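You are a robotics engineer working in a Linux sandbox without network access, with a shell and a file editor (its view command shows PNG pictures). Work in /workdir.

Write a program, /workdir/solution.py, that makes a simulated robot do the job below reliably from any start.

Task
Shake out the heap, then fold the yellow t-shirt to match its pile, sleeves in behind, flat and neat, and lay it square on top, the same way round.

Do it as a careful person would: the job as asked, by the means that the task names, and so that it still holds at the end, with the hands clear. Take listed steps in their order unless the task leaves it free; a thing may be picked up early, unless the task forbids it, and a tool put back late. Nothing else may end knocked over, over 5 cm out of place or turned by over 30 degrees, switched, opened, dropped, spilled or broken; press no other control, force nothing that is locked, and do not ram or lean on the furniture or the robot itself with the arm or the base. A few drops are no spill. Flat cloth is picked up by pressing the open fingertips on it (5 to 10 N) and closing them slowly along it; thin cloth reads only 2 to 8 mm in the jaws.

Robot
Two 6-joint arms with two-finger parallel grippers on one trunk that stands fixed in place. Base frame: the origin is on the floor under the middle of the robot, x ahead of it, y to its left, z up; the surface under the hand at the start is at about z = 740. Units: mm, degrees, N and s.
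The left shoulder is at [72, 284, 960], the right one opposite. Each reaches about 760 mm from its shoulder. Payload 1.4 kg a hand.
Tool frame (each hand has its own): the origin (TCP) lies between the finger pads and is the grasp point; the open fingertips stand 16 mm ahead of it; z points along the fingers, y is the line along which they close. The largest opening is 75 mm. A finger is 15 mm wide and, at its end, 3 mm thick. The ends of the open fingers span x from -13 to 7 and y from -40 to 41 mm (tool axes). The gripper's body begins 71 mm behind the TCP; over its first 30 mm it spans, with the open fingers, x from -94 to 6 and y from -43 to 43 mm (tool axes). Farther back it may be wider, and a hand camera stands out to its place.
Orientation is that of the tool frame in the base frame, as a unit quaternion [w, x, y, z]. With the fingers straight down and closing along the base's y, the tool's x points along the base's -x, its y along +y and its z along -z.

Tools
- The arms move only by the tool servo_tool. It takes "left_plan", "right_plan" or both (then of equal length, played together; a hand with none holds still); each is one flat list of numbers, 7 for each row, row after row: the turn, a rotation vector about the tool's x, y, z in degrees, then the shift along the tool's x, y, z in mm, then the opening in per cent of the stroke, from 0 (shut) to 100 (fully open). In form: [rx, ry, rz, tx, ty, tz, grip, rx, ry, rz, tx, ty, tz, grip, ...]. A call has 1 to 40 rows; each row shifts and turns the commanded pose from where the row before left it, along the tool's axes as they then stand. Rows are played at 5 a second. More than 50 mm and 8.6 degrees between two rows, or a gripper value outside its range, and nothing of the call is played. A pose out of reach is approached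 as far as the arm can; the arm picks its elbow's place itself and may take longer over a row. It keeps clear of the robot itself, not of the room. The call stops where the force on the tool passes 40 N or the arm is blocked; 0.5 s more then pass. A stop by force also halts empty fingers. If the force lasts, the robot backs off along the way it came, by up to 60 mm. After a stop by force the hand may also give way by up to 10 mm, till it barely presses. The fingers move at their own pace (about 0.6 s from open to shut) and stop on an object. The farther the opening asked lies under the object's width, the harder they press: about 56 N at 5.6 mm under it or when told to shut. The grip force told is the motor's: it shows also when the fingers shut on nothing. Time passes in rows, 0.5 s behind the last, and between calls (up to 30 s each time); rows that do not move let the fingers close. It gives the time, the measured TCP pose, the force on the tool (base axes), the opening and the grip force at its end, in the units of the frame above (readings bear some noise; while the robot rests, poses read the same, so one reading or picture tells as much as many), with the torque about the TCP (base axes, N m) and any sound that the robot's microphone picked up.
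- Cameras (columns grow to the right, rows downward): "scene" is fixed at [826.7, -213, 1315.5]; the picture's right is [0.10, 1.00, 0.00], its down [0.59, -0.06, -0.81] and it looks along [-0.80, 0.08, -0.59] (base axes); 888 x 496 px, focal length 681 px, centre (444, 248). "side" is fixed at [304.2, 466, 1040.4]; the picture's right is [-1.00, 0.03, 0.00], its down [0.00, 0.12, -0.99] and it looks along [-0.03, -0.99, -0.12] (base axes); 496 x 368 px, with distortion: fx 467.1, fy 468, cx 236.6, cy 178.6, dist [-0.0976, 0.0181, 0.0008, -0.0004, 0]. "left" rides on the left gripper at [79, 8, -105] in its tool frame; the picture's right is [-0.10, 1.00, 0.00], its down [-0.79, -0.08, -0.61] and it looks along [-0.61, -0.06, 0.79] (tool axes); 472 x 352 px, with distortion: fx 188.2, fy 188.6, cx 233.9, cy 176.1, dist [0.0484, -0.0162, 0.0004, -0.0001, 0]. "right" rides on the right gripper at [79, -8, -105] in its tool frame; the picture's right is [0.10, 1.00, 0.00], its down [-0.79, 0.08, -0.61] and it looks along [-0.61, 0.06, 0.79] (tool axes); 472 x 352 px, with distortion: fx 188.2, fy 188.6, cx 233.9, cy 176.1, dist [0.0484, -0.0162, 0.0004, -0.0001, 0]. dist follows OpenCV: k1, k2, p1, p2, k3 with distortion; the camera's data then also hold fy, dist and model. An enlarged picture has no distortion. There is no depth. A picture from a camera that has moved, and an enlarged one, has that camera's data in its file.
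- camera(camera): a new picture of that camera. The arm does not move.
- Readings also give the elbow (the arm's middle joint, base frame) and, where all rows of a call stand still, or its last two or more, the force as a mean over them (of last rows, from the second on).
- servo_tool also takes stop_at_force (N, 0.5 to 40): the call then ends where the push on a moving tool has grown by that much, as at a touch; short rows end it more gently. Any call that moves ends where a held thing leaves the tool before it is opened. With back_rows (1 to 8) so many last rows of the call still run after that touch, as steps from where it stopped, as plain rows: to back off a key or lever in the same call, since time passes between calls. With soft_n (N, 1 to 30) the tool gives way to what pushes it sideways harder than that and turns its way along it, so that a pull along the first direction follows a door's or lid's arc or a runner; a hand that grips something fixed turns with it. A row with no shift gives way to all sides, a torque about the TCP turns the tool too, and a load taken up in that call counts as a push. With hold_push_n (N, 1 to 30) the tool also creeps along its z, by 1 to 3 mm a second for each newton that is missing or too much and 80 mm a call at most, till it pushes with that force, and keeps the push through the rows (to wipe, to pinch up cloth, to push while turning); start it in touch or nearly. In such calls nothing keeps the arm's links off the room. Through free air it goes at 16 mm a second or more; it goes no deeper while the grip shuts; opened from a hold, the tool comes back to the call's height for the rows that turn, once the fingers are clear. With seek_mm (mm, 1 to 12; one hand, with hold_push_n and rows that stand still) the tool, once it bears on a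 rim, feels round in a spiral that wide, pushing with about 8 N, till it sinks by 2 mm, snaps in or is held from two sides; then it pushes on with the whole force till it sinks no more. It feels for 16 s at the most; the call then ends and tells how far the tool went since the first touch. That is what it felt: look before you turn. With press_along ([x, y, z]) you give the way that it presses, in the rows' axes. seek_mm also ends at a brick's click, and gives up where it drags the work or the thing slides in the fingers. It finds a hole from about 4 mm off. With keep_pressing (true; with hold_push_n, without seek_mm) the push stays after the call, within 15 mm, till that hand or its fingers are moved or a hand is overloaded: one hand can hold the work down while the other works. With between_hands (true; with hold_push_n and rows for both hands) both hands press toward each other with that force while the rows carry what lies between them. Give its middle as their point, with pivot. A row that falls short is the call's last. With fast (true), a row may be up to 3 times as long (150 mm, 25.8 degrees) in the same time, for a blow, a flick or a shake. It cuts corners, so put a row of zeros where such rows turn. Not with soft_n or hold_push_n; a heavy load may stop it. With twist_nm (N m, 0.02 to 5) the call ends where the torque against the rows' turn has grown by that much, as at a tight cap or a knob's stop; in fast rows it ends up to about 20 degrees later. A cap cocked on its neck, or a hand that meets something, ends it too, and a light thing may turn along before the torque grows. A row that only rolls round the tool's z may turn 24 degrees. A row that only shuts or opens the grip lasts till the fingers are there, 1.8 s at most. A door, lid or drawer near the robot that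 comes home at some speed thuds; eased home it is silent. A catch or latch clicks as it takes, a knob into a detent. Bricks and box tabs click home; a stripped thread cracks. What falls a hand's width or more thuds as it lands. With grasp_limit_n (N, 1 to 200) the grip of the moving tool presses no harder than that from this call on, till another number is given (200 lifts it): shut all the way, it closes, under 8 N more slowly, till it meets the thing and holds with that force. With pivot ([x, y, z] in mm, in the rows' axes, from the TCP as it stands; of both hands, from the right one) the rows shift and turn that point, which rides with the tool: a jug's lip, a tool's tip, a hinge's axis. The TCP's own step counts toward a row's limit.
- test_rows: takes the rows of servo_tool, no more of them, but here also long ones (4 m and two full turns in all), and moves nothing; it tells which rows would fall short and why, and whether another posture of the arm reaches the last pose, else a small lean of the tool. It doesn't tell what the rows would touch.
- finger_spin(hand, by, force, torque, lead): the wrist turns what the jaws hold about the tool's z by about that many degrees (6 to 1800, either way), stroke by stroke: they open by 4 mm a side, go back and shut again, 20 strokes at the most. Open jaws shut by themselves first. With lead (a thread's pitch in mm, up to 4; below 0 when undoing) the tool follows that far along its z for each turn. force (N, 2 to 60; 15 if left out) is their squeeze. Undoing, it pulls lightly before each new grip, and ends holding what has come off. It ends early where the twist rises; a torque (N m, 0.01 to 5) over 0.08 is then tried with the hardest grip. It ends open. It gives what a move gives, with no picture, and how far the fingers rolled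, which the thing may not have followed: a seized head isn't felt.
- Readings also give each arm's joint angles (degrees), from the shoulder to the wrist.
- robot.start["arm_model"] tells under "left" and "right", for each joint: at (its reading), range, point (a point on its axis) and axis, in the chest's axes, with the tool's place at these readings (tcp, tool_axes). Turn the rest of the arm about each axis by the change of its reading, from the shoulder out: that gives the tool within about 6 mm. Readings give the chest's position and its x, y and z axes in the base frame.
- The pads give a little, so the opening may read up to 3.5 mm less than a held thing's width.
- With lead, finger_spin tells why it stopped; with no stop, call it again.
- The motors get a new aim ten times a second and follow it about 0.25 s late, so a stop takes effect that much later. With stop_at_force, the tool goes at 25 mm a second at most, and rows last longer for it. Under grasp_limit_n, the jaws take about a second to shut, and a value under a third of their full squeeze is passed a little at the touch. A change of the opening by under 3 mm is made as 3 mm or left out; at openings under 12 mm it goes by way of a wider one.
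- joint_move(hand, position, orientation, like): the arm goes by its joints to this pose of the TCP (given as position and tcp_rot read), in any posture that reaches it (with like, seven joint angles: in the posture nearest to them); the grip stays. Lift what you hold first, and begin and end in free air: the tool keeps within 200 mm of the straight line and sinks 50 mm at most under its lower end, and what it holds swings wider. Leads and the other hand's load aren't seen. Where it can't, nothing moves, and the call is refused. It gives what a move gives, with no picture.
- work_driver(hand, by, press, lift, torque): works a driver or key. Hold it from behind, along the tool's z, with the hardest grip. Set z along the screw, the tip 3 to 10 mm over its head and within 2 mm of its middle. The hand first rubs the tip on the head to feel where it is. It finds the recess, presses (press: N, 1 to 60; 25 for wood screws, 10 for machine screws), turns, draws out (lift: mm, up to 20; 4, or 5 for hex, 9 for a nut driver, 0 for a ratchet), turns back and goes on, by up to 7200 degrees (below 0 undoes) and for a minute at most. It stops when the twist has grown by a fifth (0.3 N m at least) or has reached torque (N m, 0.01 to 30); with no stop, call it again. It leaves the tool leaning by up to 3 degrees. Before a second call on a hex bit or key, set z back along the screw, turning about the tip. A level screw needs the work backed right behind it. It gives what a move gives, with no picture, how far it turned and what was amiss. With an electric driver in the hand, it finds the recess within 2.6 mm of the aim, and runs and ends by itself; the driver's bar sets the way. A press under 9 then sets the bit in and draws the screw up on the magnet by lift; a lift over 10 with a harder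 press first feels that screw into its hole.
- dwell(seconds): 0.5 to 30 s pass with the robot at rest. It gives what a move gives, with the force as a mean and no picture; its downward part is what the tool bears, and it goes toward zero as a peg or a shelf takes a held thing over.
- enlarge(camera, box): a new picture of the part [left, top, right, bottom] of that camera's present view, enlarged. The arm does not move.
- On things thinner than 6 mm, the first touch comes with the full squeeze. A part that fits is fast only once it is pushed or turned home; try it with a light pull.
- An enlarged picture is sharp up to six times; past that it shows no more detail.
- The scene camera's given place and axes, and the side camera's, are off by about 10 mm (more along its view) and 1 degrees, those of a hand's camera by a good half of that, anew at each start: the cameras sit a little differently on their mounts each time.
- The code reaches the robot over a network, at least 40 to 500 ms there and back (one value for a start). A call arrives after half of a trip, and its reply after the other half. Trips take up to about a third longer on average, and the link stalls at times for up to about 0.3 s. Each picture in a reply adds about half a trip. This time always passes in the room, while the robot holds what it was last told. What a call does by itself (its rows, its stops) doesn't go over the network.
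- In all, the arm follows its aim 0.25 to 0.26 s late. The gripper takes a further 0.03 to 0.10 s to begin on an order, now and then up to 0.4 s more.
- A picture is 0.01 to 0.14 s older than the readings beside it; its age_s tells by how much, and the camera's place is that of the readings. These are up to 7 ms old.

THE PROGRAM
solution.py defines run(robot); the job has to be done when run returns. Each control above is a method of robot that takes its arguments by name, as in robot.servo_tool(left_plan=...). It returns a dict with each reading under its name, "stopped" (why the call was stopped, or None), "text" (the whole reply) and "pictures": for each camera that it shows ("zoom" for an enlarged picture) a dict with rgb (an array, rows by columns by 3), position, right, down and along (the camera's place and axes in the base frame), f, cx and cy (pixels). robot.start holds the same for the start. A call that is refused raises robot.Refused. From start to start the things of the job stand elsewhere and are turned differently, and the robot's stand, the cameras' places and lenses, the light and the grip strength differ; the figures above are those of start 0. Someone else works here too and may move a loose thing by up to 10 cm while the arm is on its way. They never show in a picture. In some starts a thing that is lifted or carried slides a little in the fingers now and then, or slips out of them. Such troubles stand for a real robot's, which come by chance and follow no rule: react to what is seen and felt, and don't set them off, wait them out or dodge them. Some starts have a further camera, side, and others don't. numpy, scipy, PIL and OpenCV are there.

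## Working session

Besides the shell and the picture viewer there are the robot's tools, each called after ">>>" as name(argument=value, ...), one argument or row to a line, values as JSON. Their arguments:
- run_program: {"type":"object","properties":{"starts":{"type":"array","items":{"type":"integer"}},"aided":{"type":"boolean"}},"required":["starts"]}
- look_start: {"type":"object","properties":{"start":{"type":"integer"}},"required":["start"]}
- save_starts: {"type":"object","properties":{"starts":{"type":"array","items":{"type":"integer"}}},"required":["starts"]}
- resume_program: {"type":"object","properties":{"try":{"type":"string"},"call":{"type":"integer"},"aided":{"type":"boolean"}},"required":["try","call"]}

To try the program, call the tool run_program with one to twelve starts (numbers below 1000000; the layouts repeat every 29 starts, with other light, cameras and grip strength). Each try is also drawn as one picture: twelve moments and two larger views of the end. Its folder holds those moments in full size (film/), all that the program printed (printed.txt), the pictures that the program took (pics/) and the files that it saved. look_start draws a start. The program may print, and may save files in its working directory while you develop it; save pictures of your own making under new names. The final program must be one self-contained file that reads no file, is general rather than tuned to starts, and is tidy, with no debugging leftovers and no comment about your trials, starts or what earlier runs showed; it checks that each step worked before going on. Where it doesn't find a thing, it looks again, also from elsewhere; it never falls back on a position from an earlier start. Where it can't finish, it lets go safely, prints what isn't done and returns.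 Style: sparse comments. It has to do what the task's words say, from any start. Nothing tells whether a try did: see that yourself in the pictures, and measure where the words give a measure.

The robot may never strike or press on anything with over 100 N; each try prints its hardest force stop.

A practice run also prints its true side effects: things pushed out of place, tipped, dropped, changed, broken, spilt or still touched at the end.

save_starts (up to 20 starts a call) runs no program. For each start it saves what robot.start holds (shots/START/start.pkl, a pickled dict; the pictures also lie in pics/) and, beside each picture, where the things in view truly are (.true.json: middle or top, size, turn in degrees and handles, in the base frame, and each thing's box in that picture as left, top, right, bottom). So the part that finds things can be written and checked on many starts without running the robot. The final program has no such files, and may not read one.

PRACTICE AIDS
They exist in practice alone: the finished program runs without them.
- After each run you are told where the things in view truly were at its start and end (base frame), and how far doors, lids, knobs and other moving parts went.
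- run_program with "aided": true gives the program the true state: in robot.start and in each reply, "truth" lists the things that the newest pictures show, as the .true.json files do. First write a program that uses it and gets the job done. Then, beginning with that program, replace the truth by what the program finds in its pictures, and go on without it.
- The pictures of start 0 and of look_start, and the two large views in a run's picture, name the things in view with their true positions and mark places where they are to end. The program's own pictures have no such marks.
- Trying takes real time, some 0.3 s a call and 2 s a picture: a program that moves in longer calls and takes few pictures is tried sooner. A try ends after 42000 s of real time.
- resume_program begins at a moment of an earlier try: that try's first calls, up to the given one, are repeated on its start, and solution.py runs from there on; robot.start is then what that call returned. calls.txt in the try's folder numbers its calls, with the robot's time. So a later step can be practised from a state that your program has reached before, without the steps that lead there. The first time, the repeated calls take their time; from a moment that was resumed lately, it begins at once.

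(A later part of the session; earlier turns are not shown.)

```bash
cd /workdir/dev; cat p_see.py
```

```text
# ---------------------------------------------------------------- seeing

CELL = 2.0
ORIGIN = np.array([-40.0, -880.0])
GRID = ORIGIN + CELL * np.stack(np.meshgrid(np.arange(540), np.arange(560), indexing="ij"), -1)


def chroma(rgb):
    logs = np.log(cv2.GaussianBlur(rgb.astype(np.float32), (0, 0), 0.8) + 4)
    return logs[..., :2] - logs[..., 1:]


def table_colour(views, clear):
    tints = np.vstack([chroma(v.rgb)[clear][::7] for v in views])
    colour = np.median(tints[tints[:, 0] < np.percentile(tints[:, 0], 20)], axis=0)
    for _ in range(4):
        colour = tints[np.linalg.norm(tints - colour, axis=1) < 0.06].mean(0)
    return colour


def classes(view):
    """Per pixel, from 0 to 1: yellow cloth, bare table, red print, blue print."""
    a, b = np.moveaxis(chroma(view.rgb) - view.colour, -1, 0)
    soft = lambda x: np.clip(0.5 + x / 0.08, 0, 1)
    yellow = soft(np.minimum.reduce([a - 0.19, b - 0.05, 0.32 + 0.6 * b - a]))
    table = soft(np.minimum(0.15 - a, b + 0.12))
    return np.dstack([yellow, table, soft(a - 0.62 - 0.7 * np.maximum(b, 0)), soft(np.minimum(-0.27 - b, 0.45 - a))]).astype(np.float32)


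def disc(mm):
    size = 2 * int(mm / CELL) + 1
    return cv2.getStructuringElement(cv2.MORPH_ELLIPSE, (size, size))


def grown(mask, mm):
    return (cv2.dilate if mm > 0 else cv2.erode)(mask.astype(np.uint8), disc(abs(mm))) > 0


def pieces(mask, least=1500.0):
    labels, _ = ndimage.label(mask)
    areas = np.bincount(labels.ravel())[1:] * CELL ** 2
    return [labels == k + 1 for k in np.argsort(-areas) if areas[k] >= least]


def sample(field, points):
    cells = np.moveaxis((np.asarray(points, float) - ORIGIN) / CELL, -1, 0)
    return ndimage.map_coordinates(field.astype(np.float32), cells.reshape(2, -1), order=1, mode="nearest").reshape(cells.shape[1:])


def outline(mask):
    contours, _ = cv2.findContours(mask.astype(np.uint8), cv2.RETR_EXTERNAL, cv2.CHAIN_APPROX_NONE)
    return ORIGIN + CELL * max(contours, key=len)[:, 0, ::-1]


def inside(polygon):
    cells = ((np.asarray(polygon) - ORIGIN) / CELL)[:, ::-1]
    return cv2.fillPoly(np.zeros(GRID.shape[:2], np.uint8), [np.round(cells * 8).astype(np.int32)], 1, shift=3) > 0


class TopView:
    """The views drawn onto a level plane. Cloth is what no good view sees as bare table."""

    def __init__(self, views, height=3.0):
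        plane = np.dstack([GRID, np.full(GRID.shape[:2], TABLE + height)]).astype(np.float32)
        layers, steep = [], []
        for v in views:
            u, w = np.moveaxis(v.project(plane).astype(np.float32), -1, 0)
            layers.append(cv2.remap(np.dstack([classes(v), v.rgb]), u, w, cv2.INTER_LINEAR))
            ray = plane - v.p
            span = np.linalg.norm(ray, axis=-1)
            steep.append(cv2.remap(v.clear.astype(np.uint8), u, w, cv2.INTER_NEAREST) * (ray[..., 2] / span) ** 2 * 400 / span)
        layers, steep = np.array(layers), np.array(steep, np.float32)
        weight = (steep / (steep.max(0) + 1e-6)) ** 8
        blend = np.einsum("vij,vijc->ijc", weight, layers) / (weight.sum(0)[..., None] + 1e-6)
        self.quality = steep.max(0)
        self.rgb = blend[..., 4:]
        good = steep > 0.3 * self.quality
        self.table = np.max(layers[..., 1] * good, axis=0) > 0.5
        self.surely_table = np.sum((layers[..., 1] > 0.5) * good, axis=0) > 0.8 * good.sum(0)
        self.yellow, self.red, self.blue = (blend[..., k] > 0.5 for k in (0, 2, 3))
        body = grown(grown((self.yellow | self.blue | self.red) & ~self.table, -3), 3)
        self.cloth = ndimage.binary_fill_holes(grown(grown(body, 6), -6)) & ~self.table


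def patch(view, xy, reach, height):
    """The square of a level plane around xy as a view shows it (1 for cloth, -1 for table, else 0), and its points."""
    points = ORIGIN + CELL * (np.stack(np.mgrid[-reach:reach + 1, -reach:reach + 1], -1) + np.round((xy - ORIGIN) / CELL))
    u, w = np.moveaxis(view.project(np.dstack([points, np.full(points.shape[:2], TABLE + height)])).astype(np.float32), -1, 0)
    kinds = classes(view)
    lit = view.rgb.max(2) > 0.25 * np.percentile(view.rgb, 90)
    return cv2.remap((kinds[..., 0] - kinds[..., 1]) * lit, u, w, cv2.INTER_LINEAR), points


def best_shift(score, cost):
    search = len(score) // 2
    shifts = CELL * np.stack(np.mgrid[-search:search + 1, -search:search + 1], -1)
    best = np.unravel_index(np.argmax(score - (shifts ** 2).sum(-1) * cost), score.shape)
    return shifts[best], score[best]


def misplacement(view, mask, other, xy, height):
    """How far the cloth near xy, as a close view shows it, lies from where it was mapped, and how well the two then agree."""
    seen, points = patch(view, xy, 39, height)
    seen = (seen * sample(~grown(other, 16), points))[11:-11, 11:-11]
    shift, score = best_shift(cv2.matchTemplate(2 * sample(mask, points) - 1, seen, cv2.TM_CCORR) / (np.abs(seen).sum() + 50), 1e-4)
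    return -shift, score


def align(views, mask):
    """Shifts a row of views so that each shows the edges of the flat cloth where its neighbour does."""
    layers, shifts = [], [np.zeros(2)]
    for v in views:
        seen, points = patch(v, GRID[mask].mean(0), 150, 3)
        layers.append(seen * (np.linalg.norm(points - v.p[:2], axis=-1) < v.p[2] - TABLE))
    near = sample(grown(mask, 24), points)
    for first, second in zip(layers, layers[1:]):
        weight = near * abs(second) * grown(grown(abs(first) > 0.5, 8), -28)
        score = -cv2.matchTemplate(first, second[10:-10, 10:-10], cv2.TM_SQDIFF, mask=weight[10:-10, 10:-10])
        shifts.append(shifts[-1] + best_shift(score, 0.4)[0])
    for v, shift in zip(views, shifts - np.mean(shifts, axis=0)):
        v.p = v.p + np.r_[shift, 0]


def to_rim(mask, xy, way):
    steps = np.arange(0, 100, 1.0)
    return steps[np.r_[sample(mask, xy + np.outer(steps[:-1], way)) < 0.5, True].argmax()]


def from_rim(mask, xy, way, depth):
    return xy + way * (to_rim(mask, xy, way) - depth)


def extreme(points, direction, depth=23.0):
    """The middle of the cloth that lies farthest along a direction."""
    reach = points @ unit(direction)
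    tip = points[reach.argmax()]
    return points[(reach > reach.max() - depth) & (np.linalg.norm(points - tip, axis=1) < 100)].mean(0)


def cap(points, tip, depth):
    """The middle of the cloth that lies nearest to a tip."""
    away = np.linalg.norm(points - tip, axis=1)
    return points[away < away.min() + depth].mean(0)


def tip_pairs(mask, lowest):
    """Pairs of tips of a tangled shirt. Two sleeves, or both ends of the hem, cost least: no armpit or long crease parts them."""
    rim = outline(mask)[::3]
    fill = sample(cv2.filter2D(mask.astype(np.float32), -1, disc(65) / disc(65).sum()), rim) + np.linspace(0, 1e-3, len(rim))
    tips = np.nonzero((fill <= np.where(cdist(rim, rim) < 90, fill, 1).min(1)) & (fill < 0.39))[0]
    for a, b in itertools.permutations(tips, 2):
        arc = (a + np.arange((b - a) % len(rim) + 1)) % len(rim)
        length, outward = np.linalg.norm(rim[a] - rim[b]), left_of(unit(rim[a] - rim[b]))
        hull = cv2.convexHull(np.float32([*rim[arc], *(rim[arc] - 500 * outward)]))
        notch = max(cv2.pointPolygonTest(hull, tuple(p), True) for p in rim[arc])
        crease = length > 320 and ((rim[arc] - rim[a]) @ outward).max() < 30
        blunt, passed = np.maximum(fill[[a, b]] - 0.31, 0).sum(), np.maximum(0.35 - fill[np.intersect1d(arc[1:-1], tips)], 0).sum()
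        if length > 150:
            yield min(notch / 16, 2.5) + 2 * crease + 35 * (blunt + passed) + 3 * max(0, -outward @ lowest) ** 2, rim[[a, b]]


def distances(mask):
    """Signed distance to the mask's edge, positive outside."""
    inner, outer = (cv2.distanceTransform(m.astype(np.uint8), cv2.DIST_L2, 5) for m in (mask, ~mask))
    return CELL * np.where(mask, 0.5 - inner, outer - 0.5)


# Half the outline of a flat t-shirt: across from its middle, and down from beside the neck.
HALF = np.array([(0, 15), (30, 12), (48, 0), (125, 38), (230, 100), (176, 168), (145, 152), (145, 390), (0, 390)], float)
EDGES = ("neck", "neck", "shoulder", "sleeve", "sleeve", "sleeve", "side", "hem")
HEM = HALF[7]
TRACE = [(name, sign, p * [sign, 1]) for sign in (1, -1) for name, a, b in zip(EDGES, HALF, HALF[1:])
         for p in np.linspace(a, b, int(np.linalg.norm(b - a) / 12) + 1, endpoint=False)]
PART, SIDE, POINTS = (np.array(column) for column in zip(*TRACE))


class Shape:
    """A flat t-shirt's place on the table."""

    def __init__(self, neck, down):
        self.neck, self.down, self.across = np.asarray(neck, float), unit(down), left_of(unit(down))

    def place(self, points):
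        return self.neck + np.asarray(points, float) @ [self.across, self.down]

    def local(self, points):
        return (points - self.neck) @ np.transpose([self.across, self.down])

    def misfit(self, points):
        return np.minimum(np.abs(self.off[points]), 20).sum() / max(1, points.sum())

    def area(self):
        return inside(self.place(np.vstack([HALF, HALF[::-1] * [-1, 1]])))


def fit_shirt(mask, axis):
    """The flat t-shirt, lying roughly along that heading, whose outline follows the mask best."""
    field, middle = distances(mask), np.array([0.0, 190.0])
    weight = np.where(PART == "sleeve", 0.5, 1.0)
    centres = GRID[mask].mean(0) + np.mgrid[-72:73:12, -72:73:12].reshape(2, -1).T

    def cost(centres, angle, limit):
        shape = Shape((0, 0), toward(angle))
        off = np.abs(sample(field, centres[:, None] + shape.place(POINTS - middle)))
        return np.minimum(off, limit) @ weight / weight.sum()

    angles = axis + np.r_[-36:37:6, 144:217:6]
    coarse = np.array([cost(centres, angle, 30) for angle in angles])
    starts = np.argsort(coarse.min(1))[:6]
    best = min((minimize(lambda x: cost(x[None, :2], x[2], 20)[0], x, method="Nelder-Mead",
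                         options=dict(initial_simplex=x + np.vstack([np.zeros(3), np.diag([6, 6, 3])]), xatol=0.3, fatol=0.02))
                for x in (np.r_[centres[coarse[k].argmin()], angles[k]] for k in starts)), key=lambda r: r.fun)
    shape = Shape(best.x[:2] - toward(best.x[2]) * middle[1], toward(best.x[2]))
    shape.off, shape.share = sample(field, shape.place(POINTS)), mask.sum() / shape.area().sum()
    shape.error = shape.misfit(SIDE != 0) + 30 * (mask & ~shape.area()).sum() / mask.sum()
    return shape


def refit(shape, mask, sides):
    """The shape followed by its neck, its hem and the sides that still lie open."""
    field, points = distances(mask), POINTS[(abs(POINTS[:, 0]) < 66) | np.isin(SIDE, sides)]
    weight = np.where(points[:, 1] < 20, 4, 1)
    moved = lambda x: Shape(shape.neck + x[:2], toward(heading(shape.down) + x[2]))
    best = minimize(lambda x: np.minimum(np.abs(sample(field, moved(x).place(points))), 20) @ weight / weight.sum(), np.zeros(3), method="Nelder-Mead",
                    options=dict(initial_simplex=np.vstack([np.zeros(3), np.diag([8, 8, 3])]), xatol=0.3, fatol=0.02))
    return moved(best.x)


def front_edge(surface):
    """The table's edge that faces the robot, as a unit normal into the table and its distance."""
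    rim = outline(surface)
    best = 0
    for angle in np.arange(-80, 80, 0.5):
        into = toward(angle)
        facing = rim[(sample(surface, rim + 25 * into) > 0.5) & (sample(surface, rim - 25 * into) < 0.5)]
        counts = np.convolve(np.histogram(facing @ into, np.arange(150, 600, 2))[0], np.ones(4), "same")
        if counts.max() > best:
            best, points = counts.max(), facing[np.abs(facing @ into - 150 - 2 * counts.argmax()) < 6]
    normal = np.linalg.svd(points - points.mean(0), full_matrices=False)[2][1]
    normal *= np.sign(normal @ points[0])
    return np.r_[normal, np.mean(points @ normal)]


class Box:
    """A folded shirt's outline: its middle, the way its collar points, its width and its length."""

    def __init__(self, mask, collar):
        rim = outline(mask)
        angle = cv2.minAreaRect(rim.astype(np.float32))[2]
        self.collar = toward(heading(collar) + wrap(angle - heading(collar), 90))
        self.across = left_of(self.collar)
        low, high = np.percentile(rim @ np.transpose([self.across, self.collar]), [6, 94], axis=0)
        self.middle = (low + high) / 2 @ [self.across, self.collar]
        self.size = high - low
        self.fill = mask.sum() * CELL ** 2 / np.prod(self.size)

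    def place(self, across, along):
        return self.middle + across * self.across + along * self.collar

    def moved(self, middle, turn):
        box = copy.copy(self)
        box.middle, box.collar = middle, toward(heading(self.collar) + turn)
        box.across = left_of(box.collar)
        return box

    def turn_to(self, other):
        return wrap(heading(other.collar) - heading(self.collar))

    def between(self, other, k):
        return self.moved(self.middle + k * (other.middle - self.middle), k * self.turn_to(other))


def nearest(masks, xy):
    if not masks:
        raise Failed("no yellow cloth is to be seen")
    return min(masks, key=lambda m: np.linalg.norm(GRID[m].mean(0) - xy))


def measure(views, near, height, collar, other):
    """The outline of a flat stack of cloth: what covers both the table and the plane of its top, less the other cloth if they touch."""
    low, top = TopView(views, 0.2 * height), TopView(views, 0.8 * height)
    for cloth in (low.cloth & top.cloth, low.cloth & top.cloth & ~grown(other, 6)):
        mask = nearest(pieces(grown(grown(cloth, -8), 8), 12000), near)
        if mask.sum() * CELL ** 2 < 50000:
            break
    red, blue = (GRID[layer & mask] for layer in (top.red, top.blue))
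    if collar is None:
        if min(len(red), len(blue)) < 20:
            raise Failed("the print on the pile is not to be seen")
        collar = left_of(np.linalg.svd(blue - blue.mean(0), full_matrices=False)[2][0])
        collar *= np.sign(collar @ (red.mean(0) - blue.mean(0)))
    box = Box(mask, collar)
    box.mask, box.red, box.hidden = mask, red, GRID[grown(mask, 8) & (top.quality == 0)]
    return box
```

```bash
cd /workdir/dev; cat p_rig.py; cat e75.py e74.py e63.py; cat mk.py mkck.py; ls /tmp/*.pkl; ls /workdir /workdir/runs 2>/dev/null| tail -40
```

```text
# ---------------------------------------------------------------- moving

BULK = np.array([[82.0, 0, -121], [9, -30, -87], [9, 30, -87], [-80, -30, -90], [-80, 30, -90]])
LEANS = np.array([1.5 * k * sign for k in range(70) for sign in (1, -1)])
BEAM = 175.0
SPHERES = np.array([[-41.0, 0, -140], [-41, 0, -105], [0, 0, -55], [0, 0, -12], [75, 0, -121], [30, 0, -121]])
RADII = np.r_[63, 63, 92, [63.0] * 21, 58, 58, 32, 24, 30, 28]


def reachable(hand, p, R, front=None):
    """Whether the arm takes these poses with its camera and body clear of the table and of the beam that bears the arms."""
    parts = np.asarray(p)[..., None, :] + BULK @ np.swapaxes(R, -1, -2)
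    clear = parts[..., 2] > min(TABLE, np.min(p[..., 2])) + 18
    if front is not None:
        clear |= parts[..., :2] @ front[:2] < front[2] - 35
    clear &= (parts[..., 0] > BEAM) | (parts[..., 2] > 930)
    return (slack(hand, p, R) >= 3) & clear.all(-1)


def lean_for(hand, p, stance, front):
    """The stance, leaning as nearly as it does, in which the arm reaches p; None if there is none."""
    leans = np.clip(stance[0] + LEANS, -50, 100)
    for most in (108, 90):
        side, roll = np.clip(stance[1:], [-75, -most], [75, most])
        good = reachable(hand, p, axes_of(hand, p, (leans, side, roll)), front)
        if good.any():
            return np.array([leans[good.argmax()], side, roll])


def within_reach(hand, p, stance, front):
    """The nearest pose that the arm reaches: first by leaning the tool, then by falling short."""
    p = np.array(p, float)
    for _ in range(80):
        found = lean_for(hand, p, stance, front)
        if found is not None:
            return p, found
        out = p - BASE[hand]
        p = p + 4 * (X if p[0] < BEAM + 40 else unit(out) * np.sign(400 - np.linalg.norm(out)))
    raise Failed("a pose lies out of reach")


def skeleton(hand, p, R):
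    """The middles of spheres that cover the arm and the hand."""
    q = inverse(hand, p, R)[0]
    M = rot(UP, q[0])
    joints = [BASE[hand] - 70 * UP, BASE[hand] + 20 * M[:, 0]]
    for angle, link in zip(q[1:4], LINKS):
        M = M @ rot(Y, angle)
        joints.append(joints[-1] + M @ link)
    return np.vstack([*np.linspace(joints[:-1], joints[1:], 6), p + SPHERES @ R.T])


def clearance(arms, overlap=0):
    """The gap between two skeletons; the hands are slimmer than their spheres, which may overlap."""
    gaps = cdist(*arms) - RADII - RADII[:, None]
    gaps[-len(SPHERES):, -len(SPHERES):] += overlap
    return gaps.min()


def beam_gap(arm):
    gaps = np.hypot(*np.maximum(arm[:, ::2] - [BEAM - 5, 840], 0).T) - RADII
    return gaps[arm[:, 0] > 100].min()


def gap(poses):
    return clearance([skeleton(h, *poses[h]) for h in BASE], 18)


def polar(hand, head, radius, z):
    return np.r_[BASE[hand][:2] + radius * toward(head), z]


class Rig:
    def __init__(self, robot):
        self.robot, self.last = robot, robot.start
        self.cal = {h: Calibration(h) for h in BASE}
        self.front = None
        self.command = {h: self.reading(h) for h in BASE}
        self.grip = {h: min(100.0, robot.start[h + "_opening"] / 0.75) for h in BASE}

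    def reading(self, hand):
        w, x, y, z = self.last[hand + "_tcp_rot"]
        R = Rotation.from_quat([x, y, z, w]).as_matrix()
        return self.last[hand + "_position"] + R @ TCP_TO_TIP, R

    def position(self, hand):
        return self.cal[hand].true_pose(*self.reading(hand))[0]

    def target(self, hand):
        p, R = self.cal[hand].true_pose(*self.command[hand])
        return p, stance_of(hand, p, R)

    def lag(self, hand):
        return self.position(hand) - self.target(hand)[0]

    def force(self, hand):
        return np.array(self.last[hand + "_ft_force"], float)

    def opening(self, hand):
        return self.last[hand + "_opening"]

    def plan(self, paths, speed, turn):
        """Pose and grip of each hand, step by step. A path's points are (position, stance, grip); None keeps the one before."""
        now, steps = {h: np.r_[(*self.target(h), self.grip[h])] for h in paths}, []
        for points in zip(*paths.values()):
            ends = {}
            for h, (p, stance, grip, *_) in zip(paths, points):
                p, stance = within_reach(h, now[h][:3] if p is None else p, now[h][3:6] if stance is None else stance, self.front)
                ends[h] = np.r_[p, stance, now[h][6] if grip is None else grip]
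            count = max([1, *points[0][3:]] + [np.linalg.norm((ends[h] - now[h])[:3]) / speed for h in paths]
                        + [(np.linalg.norm((ends[h] - now[h])[3:6])) / turn for h in paths])
            for k in np.linspace(0, 1, int(np.ceil(count - 0.05)) + 1)[1:]:
                steps.append(self.step({h: now[h] + k * (ends[h] - now[h]) for h in paths}))
            now = ends
        return steps

    def step(self, states):
        """Poses and grips for one step; the left hand leans farther where it has to duck under the right arm."""
        options = []
        for duck in (0, 5, 10, 17, 25, 35):
            options.append({})
            for h, state in states.items():
                p, stance = within_reach(h, state[:3], state[3:6] + duck * X * (h == "left"), self.front)
                options[-1][h] = self.cal[h].read_pose(p, axes_of(h, p, stance)), state[6]
            if self.gap_at(options[-1]) > 16:
                return options[-1]
        best = max(options, key=self.gap_at)
        if self.gap_at(best) < min(-4, gap(self.command) - 5):
            raise Stopped("the arms would come too close")
        return best

    def gap_at(self, step):
        return gap({**self.command, **{h: pose for h, (pose, _) in step.items()}})

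    def rows(self, steps):
        """The steps split as finely as the robot asks, and the servo rows for as many as one call takes."""
        now, fine, rows = dict(self.command), [], {h: [] for h in steps[0]}
        for step in steps:
            moves = {h: (p - now[h][0], rotvec(now[h][1].T @ R)) for h, ((p, R), _) in step.items()}
            parts = 1 + int(np.max(np.linalg.norm(list(moves.values()), axis=2) / [140, 25]))
            for _ in range(parts):
                for h, move in moves.items():
                    (p, R), (shift, spin) = now[h], np.divide(move, parts)
                    rows[h].append([*spin, *(R.T @ shift + TCP_TO_TIP - turned(spin) @ TCP_TO_TIP), step[h][1]])
                    now[h] = p + shift, R @ turned(spin)
                fine.append({h: (now[h], step[h][1]) for h in step})
        return fine, {h + "_plan": np.ravel(r[:40]).tolist() for h, r in rows.items()}

    def room(self, **paths):
        """The least gap between the arms on the way."""
        try:
            return min(map(self.gap_at, self.plan(paths, 55.0, 12.0)))
        except Failed:
            return -np.inf

    def possible(self, **paths):
        try:
            return "fall short" not in self.robot.test_rows(**self.rows(self.plan(paths, 110.0, 24.0))[1])["text"]
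        except (Failed, self.robot.Refused):
            return False

    def go(self, speed=60.0, turn=12.0, guard=None, **paths):
        """Moves one or both hands; raises Stopped if the motion is cut short."""
        steps = self.plan(paths, speed, turn)
        while steps:
            steps, plans = self.rows(steps)
            rows = np.reshape(list(plans.values()), (-1, 7))
            fast = np.linalg.norm(rows[:, :3], axis=1).max() > 8.5 or np.linalg.norm(rows[:, 3:6], axis=1).max() > 49
            self.last = self.robot.servo_tool(fast=bool(fast), **plans, **({"stop_at_force": guard} if guard else {}))
            short = re.search(r"as far as the arm can: row (\d+).*short by ([\d.]+) mm", self.last["text"])
            done = min(int(short.group(1)) if short else 40, len(steps))
            for h, (pose, grip) in steps[done - 1].items():
                self.command[h], self.grip[h] = pose, grip
            if why := self.last["stopped"]:
                for h in paths:
                    self.grip[h] = 0.0 if self.opening(h) < 12 else min(100.0, self.opening(h) / 0.75)
                    self.settle(h)
                raise Stopped(why)
            for h in re.findall(r"(left|right) hand out of reach", self.last["text"]):
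                self.settle(h)
            if short and float(short.group(2)) > 20:
                raise Stopped("a pose was out of reach")
            steps = steps[done:]

    def settle(self, hand):
        """Commands the pose in which the hand stands, since after a motion was cut short the command is not known."""
        self.command[hand] = self.reading(hand)
        with suppress(self.robot.Refused):
            self.last = self.robot.joint_move(hand=hand, position=self.last[hand + "_position"], orientation=self.last[hand + "_tcp_rot"],
                                              like=self.last[hand + "_joint angles"])

    def view(self, hand):
        return self.cal[hand].correct(View(self.robot.camera(camera=hand)["pictures"][hand], hand))

    def look(self, hand, p, stance):
        self.go(**{hand: [(p, stance, 100), (None, None, None)]})
        return self.view(hand)

    def park(self, hand):
        self.go(**{hand: [(PARKED[hand], (10, 0, 0), 100)]})

    def calibrate(self):
        self.park("left")
        views = [self.look("right", polar("right", *pose[:3]), pose[3:]) for pose in SURVEY["right"]]
        self.park("right")
        views += [self.look("left", polar("left", *pose[:3]), pose[3:]) for pose in SURVEY["left"]]
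        self.park("left")
        calibrate(self.cal, views)
        return views


PARKED = {"left": np.array([310.0, 290.0, 985.0]), "right": np.array([280.0, -400.0, 995.0])}
# heading, radius, height; lean, side lean, roll
SURVEY = {
    "right": [(-30, 230, 985, 0, 0, 0), (-25, 330, 995, 5, 15, -50), (-22, 465, 955, 10, 20, -95), (-8, 545, 935, 25, 0, -60),
              (5, 570, 965, 35, -15, 0), (22, 485, 985, 22, -15, 50), (25, 365, 995, 10, -25, 95), (10, 265, 1025, 10, 0, 45),
              (0, 310, 1125, 32, 0, 0), (15, 175, 965, 15, 20, -20), (-15, 205, 925, 10, -20, 25), (0, 325, 925, -15, 0, 0)],
    "left": [(-45, 385, 985, 15, 0, 0), (-42, 525, 965, 25, -20, 60), (-48, 590, 965, 35, -10, 100), (-55, 610, 950, 40, 10, 10),
             (-62, 550, 975, 28, 20, -50), (-62, 445, 1035, 25, 10, -95), (-55, 410, 1115, 38, -15, -20), (-52, 485, 895, 15, 0, 25)],
}


def turn_over_with_both(self, down, pull, goals):
    flip = rot(np.r_[left_of(down), 0], FLIP)
    ends = self.choose_poses({h: self.poses_like(h, flip @ axes_of(h, *self.target(h)), at(goals[h], 20), at(goals[h] + 62 * down, 40)) for h in BASE})
    paths = {}
    for h, (end, R) in ends.items():
        start, stance = self.position(h)[:2] + pull, self.target(h)[1]
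        way, change = goals[h] - start, stance_of(h, end, R) - stance
        say("   turn", h, uv(rotvec(axes_of(h, at(goals[h], 20), stance + change) @ axes_of(h, *self.target(h)).T)))
        up = RAISE * (h == "left")
        paths[h] = [(at(start + 16 * down - back, 62 + up), None, None) for back in (pull, 0)]
        for a in np.radians([65, 95, 125, 150, 168, 180]):
            share = (1 - np.cos(a)) / 2
            paths[h].append((at(start + way * share - BOW * np.sin(a) * self.into, 20 + (0.37 * way @ down - 20 + up) * np.sin(a)), stance + change * share, None))
    self.go(speed=32, **paths)
    self.note("halved", *BASE)
    self.let_go(26, left=1.8 * down, right=1.8 * down)
    self.clear_left()
Hands.turn_over_with_both = turn_over_with_both
def run(robot):
    g, _ = begin(robot)
    g.settle("left")
    g.pile = g.home
    g.pile.mask = g.pile.mask & (GRID @ g.along > 400)
    g.look_at_shirt(g.spot(110, 105))
    strip = Box(g.mask, T(-1, 0))
    g.note("box", strip)
    pack = g.halve(Shape(strip.middle, strip.collar))
    g.matches(pack)


_go = Rig.go
def go(g, speed=60.0, turn=12.0, guard=None, **paths):
    if len(paths) < 2 or not g.slow:
        return _go(g, speed, turn, guard, **paths)
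    n = len(paths["right"])
    for a, b in ([(0, 2), (2, 4), (4, 6), (6, 8)] if n == 8 else [(0, 2), (2, 4), (4, 5)]):
        _go(g, speed, turn, guard, **{h: p[a:b] for h, p in paths.items()})
        say("   wanted", *[uv(p[b - 1][0]) for p in paths.values()])
        show(g, "step", *BASE)
        g.robot.camera(camera="scene")
Rig.go = go
_tb = Hands.turn_over_with_both
def tb(g, *a):
    g.robot.camera(camera="scene")
    g.slow = SLOW
    _tb(g, *a)
    g.slow = False
Hands.turn_over_with_both = tb
def run(robot):
    g, _ = begin(robot)
    g.slow = False
    g.settle("left")
    g.pile = g.home
    g.pile.mask = g.pile.mask & (GRID @ g.along > 400)
    g.look_at_shirt(T(110, 550))
    strip = Box(g.mask, T(-1, 0))
    g.note("box", strip)
    pack = g.halve(Shape(strip.middle, strip.collar))
    g.matches(pack)


def run(robot):
    g, _ = begin(robot)
    g.work()
    say("END", g.robot.t, "home", uv(g.home.middle), "pile", uv(g.pile.middle), g.home.turn_to(g.pile), g.home.size, g.pile.size)
import sys,base64
# mk.py experiment.py [checkpoint.pkl]
parts=[open('/workdir/dev/'+f).read() for f in ('p_geo.py','p_rig.py','p_see.py','p_hands.py','p_job.py','dv.py')]
res='RESUME = None\n' if len(sys.argv)<3 or sys.argv[2]=='-' else 'RESUME = "%s"\n'%base64.b64encode(open(sys.argv[2],'rb').read()).decode()
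extra=''.join(a+'\n' for a in sys.argv[3:])
open('/workdir/solution.py','w').write(''.join(parts)+'\n'+res+extra+open('/workdir/dev/'+sys.argv[1]).read())
compile(open('/workdir/solution.py').read(),'s','exec')
from off import *
import zlib
# mkck.py RUN CALL out.pkl : a checkpoint from an unaided run
run,call=sys.argv[1],int(sys.argv[2]); cal=cals(run)
views=[cal[h].correct(getview(f,h)) for n,h,f in pics(run)[:20]]
g=object.__new__(Job); g.cal=cal; g.calibrate=lambda:views; PP=pairs(run); g.inspect=lambda xy:PP[0][1]; g.note=lambda *a:None
g.learn_bench()
def packed(v): return ("@" + type(v).__name__, v.__dict__) if isinstance(v, (Box, Shape)) else v
state={k:packed(v) for k,v in g.__dict__.items() if k not in ('cal','calibrate','inspect','note')}
print(state.keys(),uv(g.home.middle))
data=dict(n=call,start=0,rig=state,cal={h:c.__dict__ for h,c in cal.items()},truth={},piles=None,last=None,more={})
open(sys.argv[3],'wb').write(zlib.compress(pickle.dumps(data)))
/tmp/c132.pkl
/tmp/c150.pkl
/tmp/cal_086_start100.pkl
/tmp/cal_086_start101.pkl
/tmp/cal_086_start102.pkl
/tmp/cal_086_start103.pkl
/tmp/cal_086_start104.pkl
/tmp/cal_086_start105.pkl
/tmp/cal_086_start106.pkl
/tmp/cal_086_start107.pkl
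/tmp/cal_086_start108.pkl
/tmp/cal_086_start109.pkl
/tmp/cal_086_start110.pkl
/tmp/cal_086_start111.pkl
/tmp/cal_089_start112.pkl
/tmp/cal_089_start113.pkl
/tmp/cal_089_start114.pkl
/tmp/cal_089_start115.pkl
/tmp/cal_089_start116.pkl
/tmp/cal_089_start117.pkl
/tmp/cal_089_start118.pkl
/tmp/cal_089_start119.pkl
/tmp/cal_089_start121.pkl
/tmp/cal_089_start126.pkl
/tmp/cal_089_start135.pkl
/tmp/cal_089_start137.pkl
/tmp/cal_090_start120.pkl
/tmp/cal_090_start122.pkl
/tmp/cal_090_start123.pkl
/tmp/cal_090_start124.pkl
/tmp/cal_090_start125.pkl
/tmp/cal_090_start127.pkl
/tmp/cal_090_start128.pkl
/tmp/cal_090_start129.pkl
/tmp/cal_090_start132.pkl
/tmp/cal_090_start136.pkl
/tmp/cal_090_start138.pkl
/tmp/cal_090_start140.pkl
/tmp/cal_094_start141.pkl
/tmp/cal_094_start142.pkl
/tmp/cal_094_start143.pkl
/tmp/cal_094_start144.pkl
/tmp/cal_094_start145.pkl
/tmp/cal_094_start146.pkl
/tmp/cal_094_start147.pkl
/tmp/cal_094_start148.pkl
/tmp/cal_094_start149.pkl
/tmp/cal_094_start150.pkl
/tmp/cal_094_start155.pkl
/tmp/cal_094_start161.pkl
/tmp/cal_099_start151.pkl
/tmp/cal_099_start152.pkl
/tmp/cal_099_start153.pkl
/tmp/cal_099_start154.pkl
/tmp/cal_099_start156.pkl
/tmp/cal_099_start157.pkl
/tmp/cal_099_start158.pkl
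/tmp/cal_099_start159.pkl
/tmp/cal_099_start164.pkl
/tmp/cal_099_start165.pkl
/tmp/cal_099_start166.pkl
/tmp/cal_099_start179.pkl
/tmp/m53_0.pkl
/tmp/m53_2.pkl
/tmp/m53_3.pkl
/tmp/m53_6.pkl
/tmp/okbad.pkl
/tmp/pf.pkl
/tmp/strips_a.pkl
/tmp/strips_b.pkl
090_start124
090_start125
090_start127
090_start128
090_start129
090_start132
090_start136
090_start138
090_start140
091_start132
092_start79
093_start79
094_start141
094_start142
094_start143
094_start144
094_start145
094_start146
094_start147
094_start148
094_start149
094_start150
094_start155
094_start161
095_start150
096_start150
097_start150
098_start150
099_start151
099_start152
099_start153
099_start154
099_start156
099_start157
099_start158
099_start159
099_start164
099_start165
099_start166
099_start179
```

```bash
cd /workdir/runs/099_start164; sed -n 220,262p calls.txt | cut -c1-260; ls pics | sed -n 95,135p; cat /workdir/dev/t099.py; cat /workdir/dev/dv.py
```

```text
220 272.0 s servo_tool
221 275.0 s servo_tool
222 276.6 s servo_tool
223 277.7 s servo_tool
224 279.5 s servo_tool
225 279.6 s camera
226 280.9 s servo_tool
227 281.0 s camera
228 282.2 s servo_tool
229 282.3 s camera
230 285.9 s servo_tool
231 285.9 s camera
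232 286.1 s camera
233 288.2 s servo_tool
234 289.6 s servo_tool
235 290.5 s servo_tool
236 292.5 s servo_tool
237 292.6 s camera
238 292.8 s camera
239 294.8 s servo_tool
240 296.3 s servo_tool
241 297.1 s servo_tool
242 298.5 s servo_tool
243 298.6 s camera
244 300.3 s servo_tool
245 301.7 s servo_tool
246 302.5 s servo_tool
247 307.4 s servo_tool
248 309.0 s servo_tool
249 311.2 s servo_tool
250 312.0 s servo_tool
251 313.6 s servo_tool
252 313.7 s camera
253 314.8 s servo_tool
254 314.9 s camera
255 316.1 s servo_tool
256 316.2 s camera
257 317.6 s servo_tool
258 317.7 s camera
259 319.0 s servo_tool
260 319.1 s camera
261 320.9 s servo_tool
262 321.0 s camera
182_right.json
182_right.png
184_right.json
184_right.png
186_right.json
186_right.png
188_right.json
188_right.png
198_right.json
198_right.png
200_right.json
200_right.png
203_right.json
203_right.png
205_right.json
205_right.png
214_right.json
214_right.png
216_right.json
216_right.png
218_right.json
218_right.png
227_right.json
227_right.png
229_right.json
229_right.png
231_right.json
231_right.png
233_right.json
233_right.png
242_right.json
242_right.png
244_right.json
244_right.png
246_right.json
246_right.png
248_right.json
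248_right.png
257_right.json
257_right.png
259_right.json
import numpy as np
np.set_printoptions(precision=0,suppress=True)
D={151:((771,-159),(835,-240),(775,-172),-143,(772,-166)),152:((774,-74),(799,-158),(767,-87),-159,(766,-76)),153:((752,0),(833,-55),(745,-20),-126,(744,-14)),154:((784,-112),(808,-212),(779,-121),-170,(770,-108)),
156:((730,-21),(789,-84),(750,-26),-131,(748,-19)),157:((676,-27),(728,-96),(688,-36),-138,(684,-31)),158:((750,-113),(791,-201),(758,-125),-147,(756,-117)),159:((731,-56),(797,-111),(744,-61),-125,(743,-52)),
164:((765,-213),(823,-278),(757,-209),-124,(744,-222)),165:((667,-33),(736,-76),(675,-43),-129,(673,-35)),166:((681,-222),(743,-303),(683,-225),-142,(681,-217)),179:((757,-85),(792,-180),(749,-92),-143,(748,-85))}
for k,(m,n,p,y,lo) in D.items():
    t=np.radians(y+90); c=np.array([np.cos(t),np.sin(t)]); M=np.array([[-c[1],c[0]],c]); L=lambda q:M@(np.array(q)-p)
    print(k,'mid',L(m),'neck',L(n),'lower shirt',L(lo))


# ================================================================ dev only
import pickle, time, base64, zlib, os
np.set_printoptions(precision=0, suppress=True, linewidth=200)
LATER = 0
LOG = open("log.txt", "w", buffering=1)
T0 = time.time()


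def say(*a):
    print(*a, file=LOG)


def tab(u, v, z):
    return np.array([(u + v) / 2 ** .5, (u - v) / 2 ** .5, z])


def uv(p):
    p = np.array(p, float)
    return np.r_[(p[0] + p[1]) / 2 ** .5, (p[0] - p[1]) / 2 ** .5, p[2:]]


STAND = {s: (0, 0) for s in range(29)}
for ss, d in [((6, 16, 26, 27), (0, 50)), ((1, 8, 28), (50, 0)), ((2, 10), (-50, 50)), ((5,), (-50, 100)), ((19, 21), (-100, 50))]:
    for s in ss:
        STAND[s] = d


class Proxy:
    def __init__(self, robot, count=0):
        self.r, self.n, self.start, self.Refused = robot, count, robot.start, robot.Refused
        self.t = robot.start["time"]
        self.truth = {}
        self.piles = None
        self.both = []
        self.take(robot.start)

    def take(self, r):
        piles = [t for t in r.get("truth", []) if "folded" in t["name"]]
        if piles:
            self.piles = max(piles, key=lambda t: t["centre"][2])
            self.both = piles
        for t in r.get("truth", []):
            self.truth[t["name"]] = t

    @property
    def shirt(self):
        return self.truth.get("yellow t-shirt")

    def __getattr__(self, name):
        f = getattr(self.r, name)

        def call(**kw):
            t0 = time.time()
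            r = f(**kw)
            self.n += 1
            self.take(r)
            if "time" in r:
                self.t = r["time"]
            for l in r.get("text", "").split("\n"):
                if "out of reach" in l or "leant" in l:
                    say("   !! call", self.n, l[:170])
            if r.get("stopped"):
                say("   !! call", self.n, name, "stopped:", r["stopped"])
            return r
        return call


def show(g, tag, *hands):
    for h in hands or ["right"]:
        say("%-8s #%d t=%.1f %s" % (tag, g.robot.n, g.robot.t, h[0]), "uv", uv(g.position(h)), "err", uv(g.reading(h)[0] - g.command[h][0]),
            "F", uv(g.force(h)), "open", g.opening(h), "st", g.target(h)[1])


def show_truth(g, tag):
    t = g.robot.shirt
    if t:
        say("==", tag, "#%d" % g.robot.n, "t=%.0f" % g.robot.t, "top", t.get("top_z"), "open", t.get("lies_open"))


def dump(g, tag, views, **more):
    pickle.dump(dict(views=[v.__dict__ for v in views], truth=g.robot.truth, pile=g.robot.piles, cal={h: c.__dict__ for h, c in g.cal.items()}, **more),
                open("v%03d_%s.pkl" % (g.robot.n, tag), "wb"))


def packed(v):
    return ("@" + type(v).__name__, v.__dict__) if isinstance(v, (Box, Shape)) else v


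def unpacked(v):
    if isinstance(v, tuple) and v and isinstance(v[0], str) and v[0].startswith("@"):
        o = object.__new__(globals()[v[0][1:]])
        o.__dict__.update(v[1])
        return o
    return v


def checkpoint(g, **more):
    state = {k: packed(v) for k, v in g.__dict__.items() if k not in ("robot", "last", "cal", "views")}
    data = dict(n=g.robot.n, start=g.robot.number, rig=state, cal={h: c.__dict__ for h, c in g.cal.items()}, truth=g.robot.truth, piles=g.robot.piles,
                last={k: v for k, v in g.last.items() if k not in ("pictures", "arm_model")}, more={k: packed(v) for k, v in more.items()})
    data = pickle.dumps(data)
    if not FAKE:
        open("c%03d.pkl" % g.robot.n, "wb").write(zlib.compress(data))


def begin(robot):
    if RESUME is None:
        p = Proxy(robot)
        p.number = which(robot)
        return Job(p), {}
    c = pickle.loads(zlib.decompress(base64.b64decode(RESUME)))
    p = Proxy(robot, c["n"])
    p.number = c["start"]
    p.truth = {**c["truth"], **p.truth}
    p.piles = p.piles or c["piles"]
    p.start = c["last"] or robot.start
    g = Job(p)
    g.__dict__.update({k: unpacked(v) for k, v in c["rig"].items()})
    for h in g.cal:
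        g.cal[h].__dict__.update(c["cal"][h])
    if c["last"] is None:
        g.settle("right")
    return g, {k: unpacked(v) for k, v in c["more"].items()}


def which(robot):
    table = {0: [270.4, -22.9, 985.1, 264.1, -293.0, 982.9], 1: [272.0, -12.9, 985.1, 293.8, -356.4, 983.1], 2: [269.3, -33.0, 985.1, 318.3, -431.6, 983.5], 3: [302.5, 302.1, 981.9, 263.9, -291.6, 982.4], 4: [271.3, -16.7, 985.3, 262.5, -293.9, 982.7], 5: [305.7, 297.9, 982.8, 280.9, -393.2, 983.1], 6: [269.6, -38.9, 985.6, 261.9, -296.2, 983.0], 7: [272.3, -7.2, 985.1, 242.2, -308.6, 1024.0], 8: [271.4, 11.7, 984.9, 280.1, -277.0, 1032.7], 9: [271.4, 1.0, 985.1, 264.3, -290.9, 982.4], 10: [270.7, -20.7, 985.3, 301.9, -360.0, 983.1], 11: [302.8, 299.7, 982.5, 289.8, -335.6, 983.4], 12: [270.1, -32.7, 985.9, 332.1, -344.9, 984.2], 13: [305.6, 301.1, 982.8, 261.7, -361.6, 982.5], 14: [271.6, -1.0, 984.9, 238.6, -362.8, 982.5], 15: [269.9, -14.0, 984.9, 268.6, -288.4, 1009.7], 16: [271.8, -19.9, 985.8, 253.1, -300.3, 1007.7], 17: [271.5, -20.0, 985.6, 266.0, -383.9, 982.8], 18: [272.0, -2.7, 985.1, 249.2, -304.0, 982.5], 19: [274.4, -46.9, 985.1, 323.9, -392.4, 983.3], 20: [271.8, -31.2, 985.5, 328.2, -380.2, 983.2], 21: [305.8, 297.9, 983.9, 331.4, -370.6, 983.3], 22: [271.6, -0.5, 984.9, 245.4, -373.8, 982.6], 23: [269.1, -39.0, 985.7, 280.1, -357.4, 982.8], 24: [272.4, -19.5, 985.5, 270.3, -323.3, 982.4], 25: [305.5, 300.0, 982.4, 279.1, -435.8, 982.9], 26: [270.7, -21.7, 986.0, 247.5, -304.4, 982.6], 27: [270.0, -33.1, 985.9, 244.1, -372.9, 1005.3], 28: [273.0, -19.0, 985.2, 301.4, -407.8, 983.2]}
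    key = np.array(robot.start["left_position"] + robot.start["right_position"])
    return min(table, key=lambda s: np.linalg.norm(key - table[s]))


FAKE = os.getcwd().startswith("/tmp/fake")


def T(u, v):
    return tab(u, v, 0)[:2]


def H(du, dv):
    return heading(T(du, dv))


def note(g, tag, *what):
    if tag == "views":
        if not FAKE:
            dump(g, what[0], what[1])
        t = g.robot.shirt or {}
        say("==", what[0], "#%d t=%.0f real %.0f" % (g.robot.n, g.robot.t, time.time() - T0), "top", t.get("top_z"), "open", t.get("lies_open"),
            *[(*uv(t["centre"][:2]).round().astype(int).tolist(), round((-45 - t["yaw"]) % 360)) for t in g.robot.both if what[0] == "find"])
    elif tag == "snap":
        if not FAKE:
            g.robot.camera(camera="scene")
    elif tag == "checkpoint":
        checkpoint(g)
    elif tag == "box":
        b = what[0]
        say("    box", uv(b.middle), "theta %.0f" % ((45 - heading(b.collar)) % 360), b.size, "fill %.2f" % b.fill)
    elif what and all(isinstance(w, str) and w in BASE for w in what):
        show(g, tag, *what)
    else:
        say("   ", tag, *[np.round(w, 2) if isinstance(w, (float, np.floating)) else np.array(w) if isinstance(w, list) else w for w in what])


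Hands.note = note


import traceback
_plan=Rig.plan
def plan(g,paths,speed,turn):
    try: return _plan(g,paths,speed,turn)
    except Stopped:
        say('CLOSE',[f.name for f in traceback.extract_stack()[-5:-1]],'gap now',gap(g.command))
        for h in BASE: say('   now',h,uv(g.target(h)[0]),g.target(h)[1])
        for h in paths:
            for pt in paths[h]: say('    ',h,None if pt[0] is None else uv(pt[0]),pt[1])
        raise
Rig.plan=plan
```

```bash
cd /workdir/runs/099_start164; ls pics | grep png | tr '\n' ' '; cat /workdir/dev/off.py /workdir/dev/story.py; grep -c camera calls.txt
```

```text
000_left.png 000_right.png 000_scene.png 000_side.png 003_right.png 006_right.png 008_right.png 010_right.png 013_right.png 015_right.png 017_right.png 020_right.png 022_right.png 024_right.png 027_right.png 029_right.png 033_left.png 035_left.png 037_left.png 040_left.png 042_left.png 044_left.png 047_left.png 049_left.png 053_right.png 055_right.png 066_right.png 069_right.png 071_right.png 073_right.png 075_right.png 078_left.png 079_right.png 085_left.png 116_right.png 119_right.png 121_right.png 123_left.png 124_right.png 142_right.png 145_right.png 147_right.png 156_right.png 158_right.png 160_right.png 163_left.png 164_right.png 182_right.png 184_right.png 186_right.png 188_right.png 198_right.png 200_right.png 203_right.png 205_right.png 214_right.png 216_right.png 218_right.png 227_right.png 229_right.png 231_right.png 233_right.png 242_right.png 244_right.png 246_right.png 248_right.png 257_right.png 259_right.png 261_right.png 263_left.png 264_right.png 270_left.png 271_right.png 276_right.png 286_right.png 288_right.png 290_right.png 292_right.png 294_right.png 296_right.png 298_right.png 306_right.png 308_right.png 318_right.png 320_right.png 330_right.png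 332_right.png 342_right.png 344_right.png 346_right.png 348_right.png 356_right.png 358_right.png 360_right.png 362_right.png 364_left.png 365_right.png 374_right.png 376_right.png 386_right.png 388_right.png 397_right.png 399_right.png 409_right.png 411_right.png 418_right.png 420_right.png from ld import *
import json
def pics(run):
    out=[]
    for f in sorted(glob.glob('/workdir/runs/%s/pics/*.json'%run),key=lambda f:int(f.split('/')[-1].split('_')[0])):
        n,h=f.split('/')[-1][:-5].split('_')[:2]
        if int(n)==0 or h not in BASE: continue
        out.append((int(n),h,f))
    return out
def getview(f,h):
    j=json.load(open(f)); j['rgb']=cv2.imread(f[:-4]+'png')[...,::-1]
    return View(j,h)
def cals(run):
    c='/tmp/cal_%s.pkl'%run
    cal={h:Calibration(h) for h in BASE}
    if os.path.exists(c):
        for h,d in pickle.load(open(c,'rb')).items(): cal[h].__dict__.update(d)
    else:
        calibrate(cal,[getview(f,h) for n,h,f in pics(run)[:20]])
        pickle.dump({h:k.__dict__ for h,k in cal.items()},open(c,'wb'))
    return cal
def pairs(run):
    """inspect pairs: two right views, two numbers apart, at the same radius"""
    cal=cals(run); P=[p for p in pics(run)[20:] if p[1]=='right']; out=[]
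    R=[np.linalg.norm(np.array(json.load(open(f))['position'][:2])-BASE['right'][:2]) for n,h,f in P]
    XY=[np.array(json.load(open(f))['position']) for n,h,f in P]
    for i in range(len(P)-1):
        if P[i+1][0]-P[i][0]<=3 and abs(R[i]-R[i+1])<8 and np.linalg.norm(XY[i]-XY[i+1])>25 and XY[i][2]>1050 and (not out or out[-1][0]!=P[i-1][0]):
            out.append((P[i][0],[cal['right'].correct(getview(f,h)) for n,h,f in P[i:i+2]]))
    return out
NONE=np.zeros(GRID.shape[:2],bool)
def aimpoint(V):
    c=(V[0].p+V[1].p)[:2]/2-BASE['right'][:2]
    return BASE['right'][:2]+unit(c)*np.interp(np.linalg.norm(c)+82,[190,370,540],[270,460,790])
if __name__=='__main__':
    run=sys.argv[1]; PP=pairs(run); ims=[]
    for n,V in PP[:1]+PP[-int(sys.argv[2]):]:
        a=aimpoint(V); z=40 if n==PP[0][0] else float(sys.argv[3])
        try:
            b=measure(V,a,z,None,NONE); a=b.middle; print(n,uv(b.middle),'theta %.0f'%((45-heading(b.collar))%360),b.size,'%.2f'%b.fill)
        except Failed as e: print(n,e)
        c=uv(a); im,pt=tmosaic(V,int(c[0]-150),int(c[0]+150),int(c[1]-150),int(c[1]+150),1,740+z*.8)
        cv2.putText(im,str(n),(3,14),0,.5,(255,0,0),1); ims.append(im[:299,:299])
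    sheet(ims,5,'a')
from off import *
run=sys.argv[1]; cal=cals(run)
C=[l.split() for l in open('/workdir/runs/%s/calls.txt'%run)]; T={int(c[0]):float(c[1]) for c in C}; T[0]=0
P=[(int(c[0]),h,f) for c,(n,h,f) in zip([c for c in C if c[3]=='camera'],pics(run))][20:]; JM={int(c[0]) for c in C if c[3]=='joint_move'}; Z={n:json.load(open(f))['position'][2] for n,h,f in P}
groups=[]
for n,h,f in P:
    if Z[n]<1050: continue
    if groups and n-groups[-1][-1][0]<=2: groups[-1].append((n,h,f))
    else: groups.append([(n,h,f)])
ims=[]; hand={n:h for n,h,f in P}
for g,nx in zip(groups,groups[1:]):
    if len(g)<3: continue
    print(g[0][0],' '.join(hand[k][0].upper() if k in hand else 'JM' if k in JM else '%.1f'%(T[k]-T[k-1]) for k in range(g[-1][0]+1,nx[0][0])))
    im,pt=tmosaic([cal[h].correct(getview(f,h)) for n,h,f in g[:3]],-250,500,280,900,2.5)
    cv2.putText(im,str(g[0][0]),(30,14),0,.5,(255,255,0),1); ims.append(im)
sheet(ims,5,'b')
103
```

```bash
cd /workdir/runs/099_start164; python3 -c "
import cv2,numpy as np
fs=['263_left','264_right','270_left','271_right','276_right','288_right']
ims=[cv2.imread('pics/%s.png'%f) for f in fs]
ims=[cv2.resize(i,None,fx=1.3,fy=1.3) for i in ims]
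cv2.imwrite('/workdir/v/a.jpg',np.vstack([np.hstack(ims[:3]),np.hstack(ims[3:])]))
"; cd /workdir/dev; cat ld.py; cat pk.py
```

```text
import pickle,glob,os,sys
import numpy as np, cv2
from vis import sheet
src=''.join(open('/workdir/dev/'+f).read() for f in ('p_geo.py','p_rig.py','p_see.py','p_hands.py','p_job.py') if os.path.exists('/workdir/dev/'+f))
exec(compile(src,'lib','exec'))
np.set_printoptions(precision=1,suppress=True,linewidth=200)
def tab(u,v,z=740): return np.array([(u+v)/2**.5,(u-v)/2**.5,z])
def uv(p):
    p=np.array(p,float); return np.r_[(p[0]+p[1])/2**.5,(p[0]-p[1])/2**.5,p[2:]]
def load(f):
    d=pickle.load(open(f,'rb'))
    cal={}
    for h,c in d['cal'].items():
        cal[h]=Calibration(h); cal[h].__dict__.update(c)
        if 'gripper' in c: cal[h].clear=ndimage.binary_erosion(~c['gripper'],iterations=4)
    V=[]
    old=cal['right'].x[12]>.2 and 'gripper' in d['cal']['right']
    if old:
        X=pickle.load(open('/workdir/dev/newcal.pkl','rb'))[int(f.split('start')[1].split('/')[0])]
        for h in cal: cal[h].x=X[h]
    for x in d['views']:
        v=View.__new__(View); v.__dict__.update(x); V.append(v)
        if old: cal[v.hand].correct(v)
        if not hasattr(v,'clear'):
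            v.clear=cal[v.hand].clear
    for v in V:
        if getattr(v,'colour',None) is None: v.colour=table_colour([w for w in V if w.hand==v.hand],v.clear) if not any(getattr(w,'colour',None) is not None and w.hand==v.hand for w in V) else [w.colour for w in V if getattr(w,'colour',None) is not None and w.hand==v.hand][0]
    d['views']=V; d['cal']=cal
    return d
def tmosaic(views,u0=-250,u1=620,v0=280,v1=980,s=1.5,z=743):
    # table frame picture: u to the left, v upward (as the robot sees it)
    Vv,U=np.meshgrid(np.arange(v1,v0,-s),np.arange(u1,u0,-s),indexing='ij')
    P=np.stack([(U+Vv)/2**.5,(U-Vv)/2**.5,U*0+z],-1)
    out=np.zeros(U.shape+(3,),np.float32); W=np.zeros(U.shape,np.float32)
    for v in views:
        px=v.project(P).astype(np.float32)
        im=cv2.remap(v.rgb,px[...,0],px[...,1],cv2.INTER_LINEAR).astype(np.float32)
        ok=cv2.remap(v.clear.astype(np.uint8),px[...,0],px[...,1],cv2.INTER_NEAREST)>0
        d=P-v.p; r=np.linalg.norm(d,axis=-1)
        w=ok*((-d[...,2]/r)**2*400/r*(v.K[0,0]/188)**.3)**20
        out+=im*w[...,None]; W+=w
    im=(out/np.maximum(W,1e-30)[...,None]).astype(np.uint8)
    def pt(p):
        q=uv(p); return int((u1-q[0])/s),int((v1-q[1])/s)
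    for u in range(int(np.ceil(u0/100))*100,u1,100):
        c=int((u1-u)/s); im[::6,c:c+1]=(255,255,255); cv2.putText(im,str(u),(c,im.shape[0]-3),0,.4,(255,0,0))
    for v in range(int(np.ceil(v0/100))*100,v1,100):
        r=int((v1-v)/s); im[r:r+1,::6]=(255,255,255); cv2.putText(im,str(v),(0,r),0,.4,(255,0,0))
    return im,pt
def drawn(f,truth=True,**kw):
    d=load(f); im,pt=tmosaic(d['views'],**kw)
    t=d['truth'].get('yellow t-shirt')
    if truth and t and 'own_corners' in t:
        for k,c in enumerate(t['own_corners']+[t['neck']]): cv2.circle(im,pt(c),3,[(255,0,0),(255,0,0),(0,0,255),(0,0,255),(255,0,255)][k],-1)
    cv2.putText(im,f.split('runs/')[-1][:-4],(3,14),0,.5,(255,0,0),1)
    return im

def uvview(img,u0=-250,u1=620,v0=280,v1=980,s=1.5):
    Vv,U=np.meshgrid(np.arange(v1,v0,-s),np.arange(u1,u0,-s),indexing='ij')
    P=(np.stack([(U+Vv)/2**.5,(U-Vv)/2**.5],-1)-ORIGIN)/CELL
    im=cv2.remap(np.clip(img,0,255).astype(np.uint8),P[...,1].astype(np.float32),P[...,0].astype(np.float32),cv2.INTER_LINEAR)
    def pt(p):
        q=uv(p); return int((u1-q[0])/s),int((v1-q[1])/s)
    return im,pt
def edge(m): return m&~ndimage.binary_erosion(m)
def T(u,v): return tab(u,v)[:2]
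from ld import *
ims=[]
for r in sorted(glob.glob('/workdir/runs/'+sys.argv[1])):
    print(r[14:]); print(''.join(open(r+'/log.txt').readlines()[-9:]))
    d=load(sorted(glob.glob(r+'/v*_find.pkl'))[-1]); im,pt=tmosaic(d['views'],-90,230,370,690,1,760); cv2.putText(im,r[14:],(3,14),0,.5,(255,0,0),1); ims.append(im)
sheet(ims,4,'a')
```

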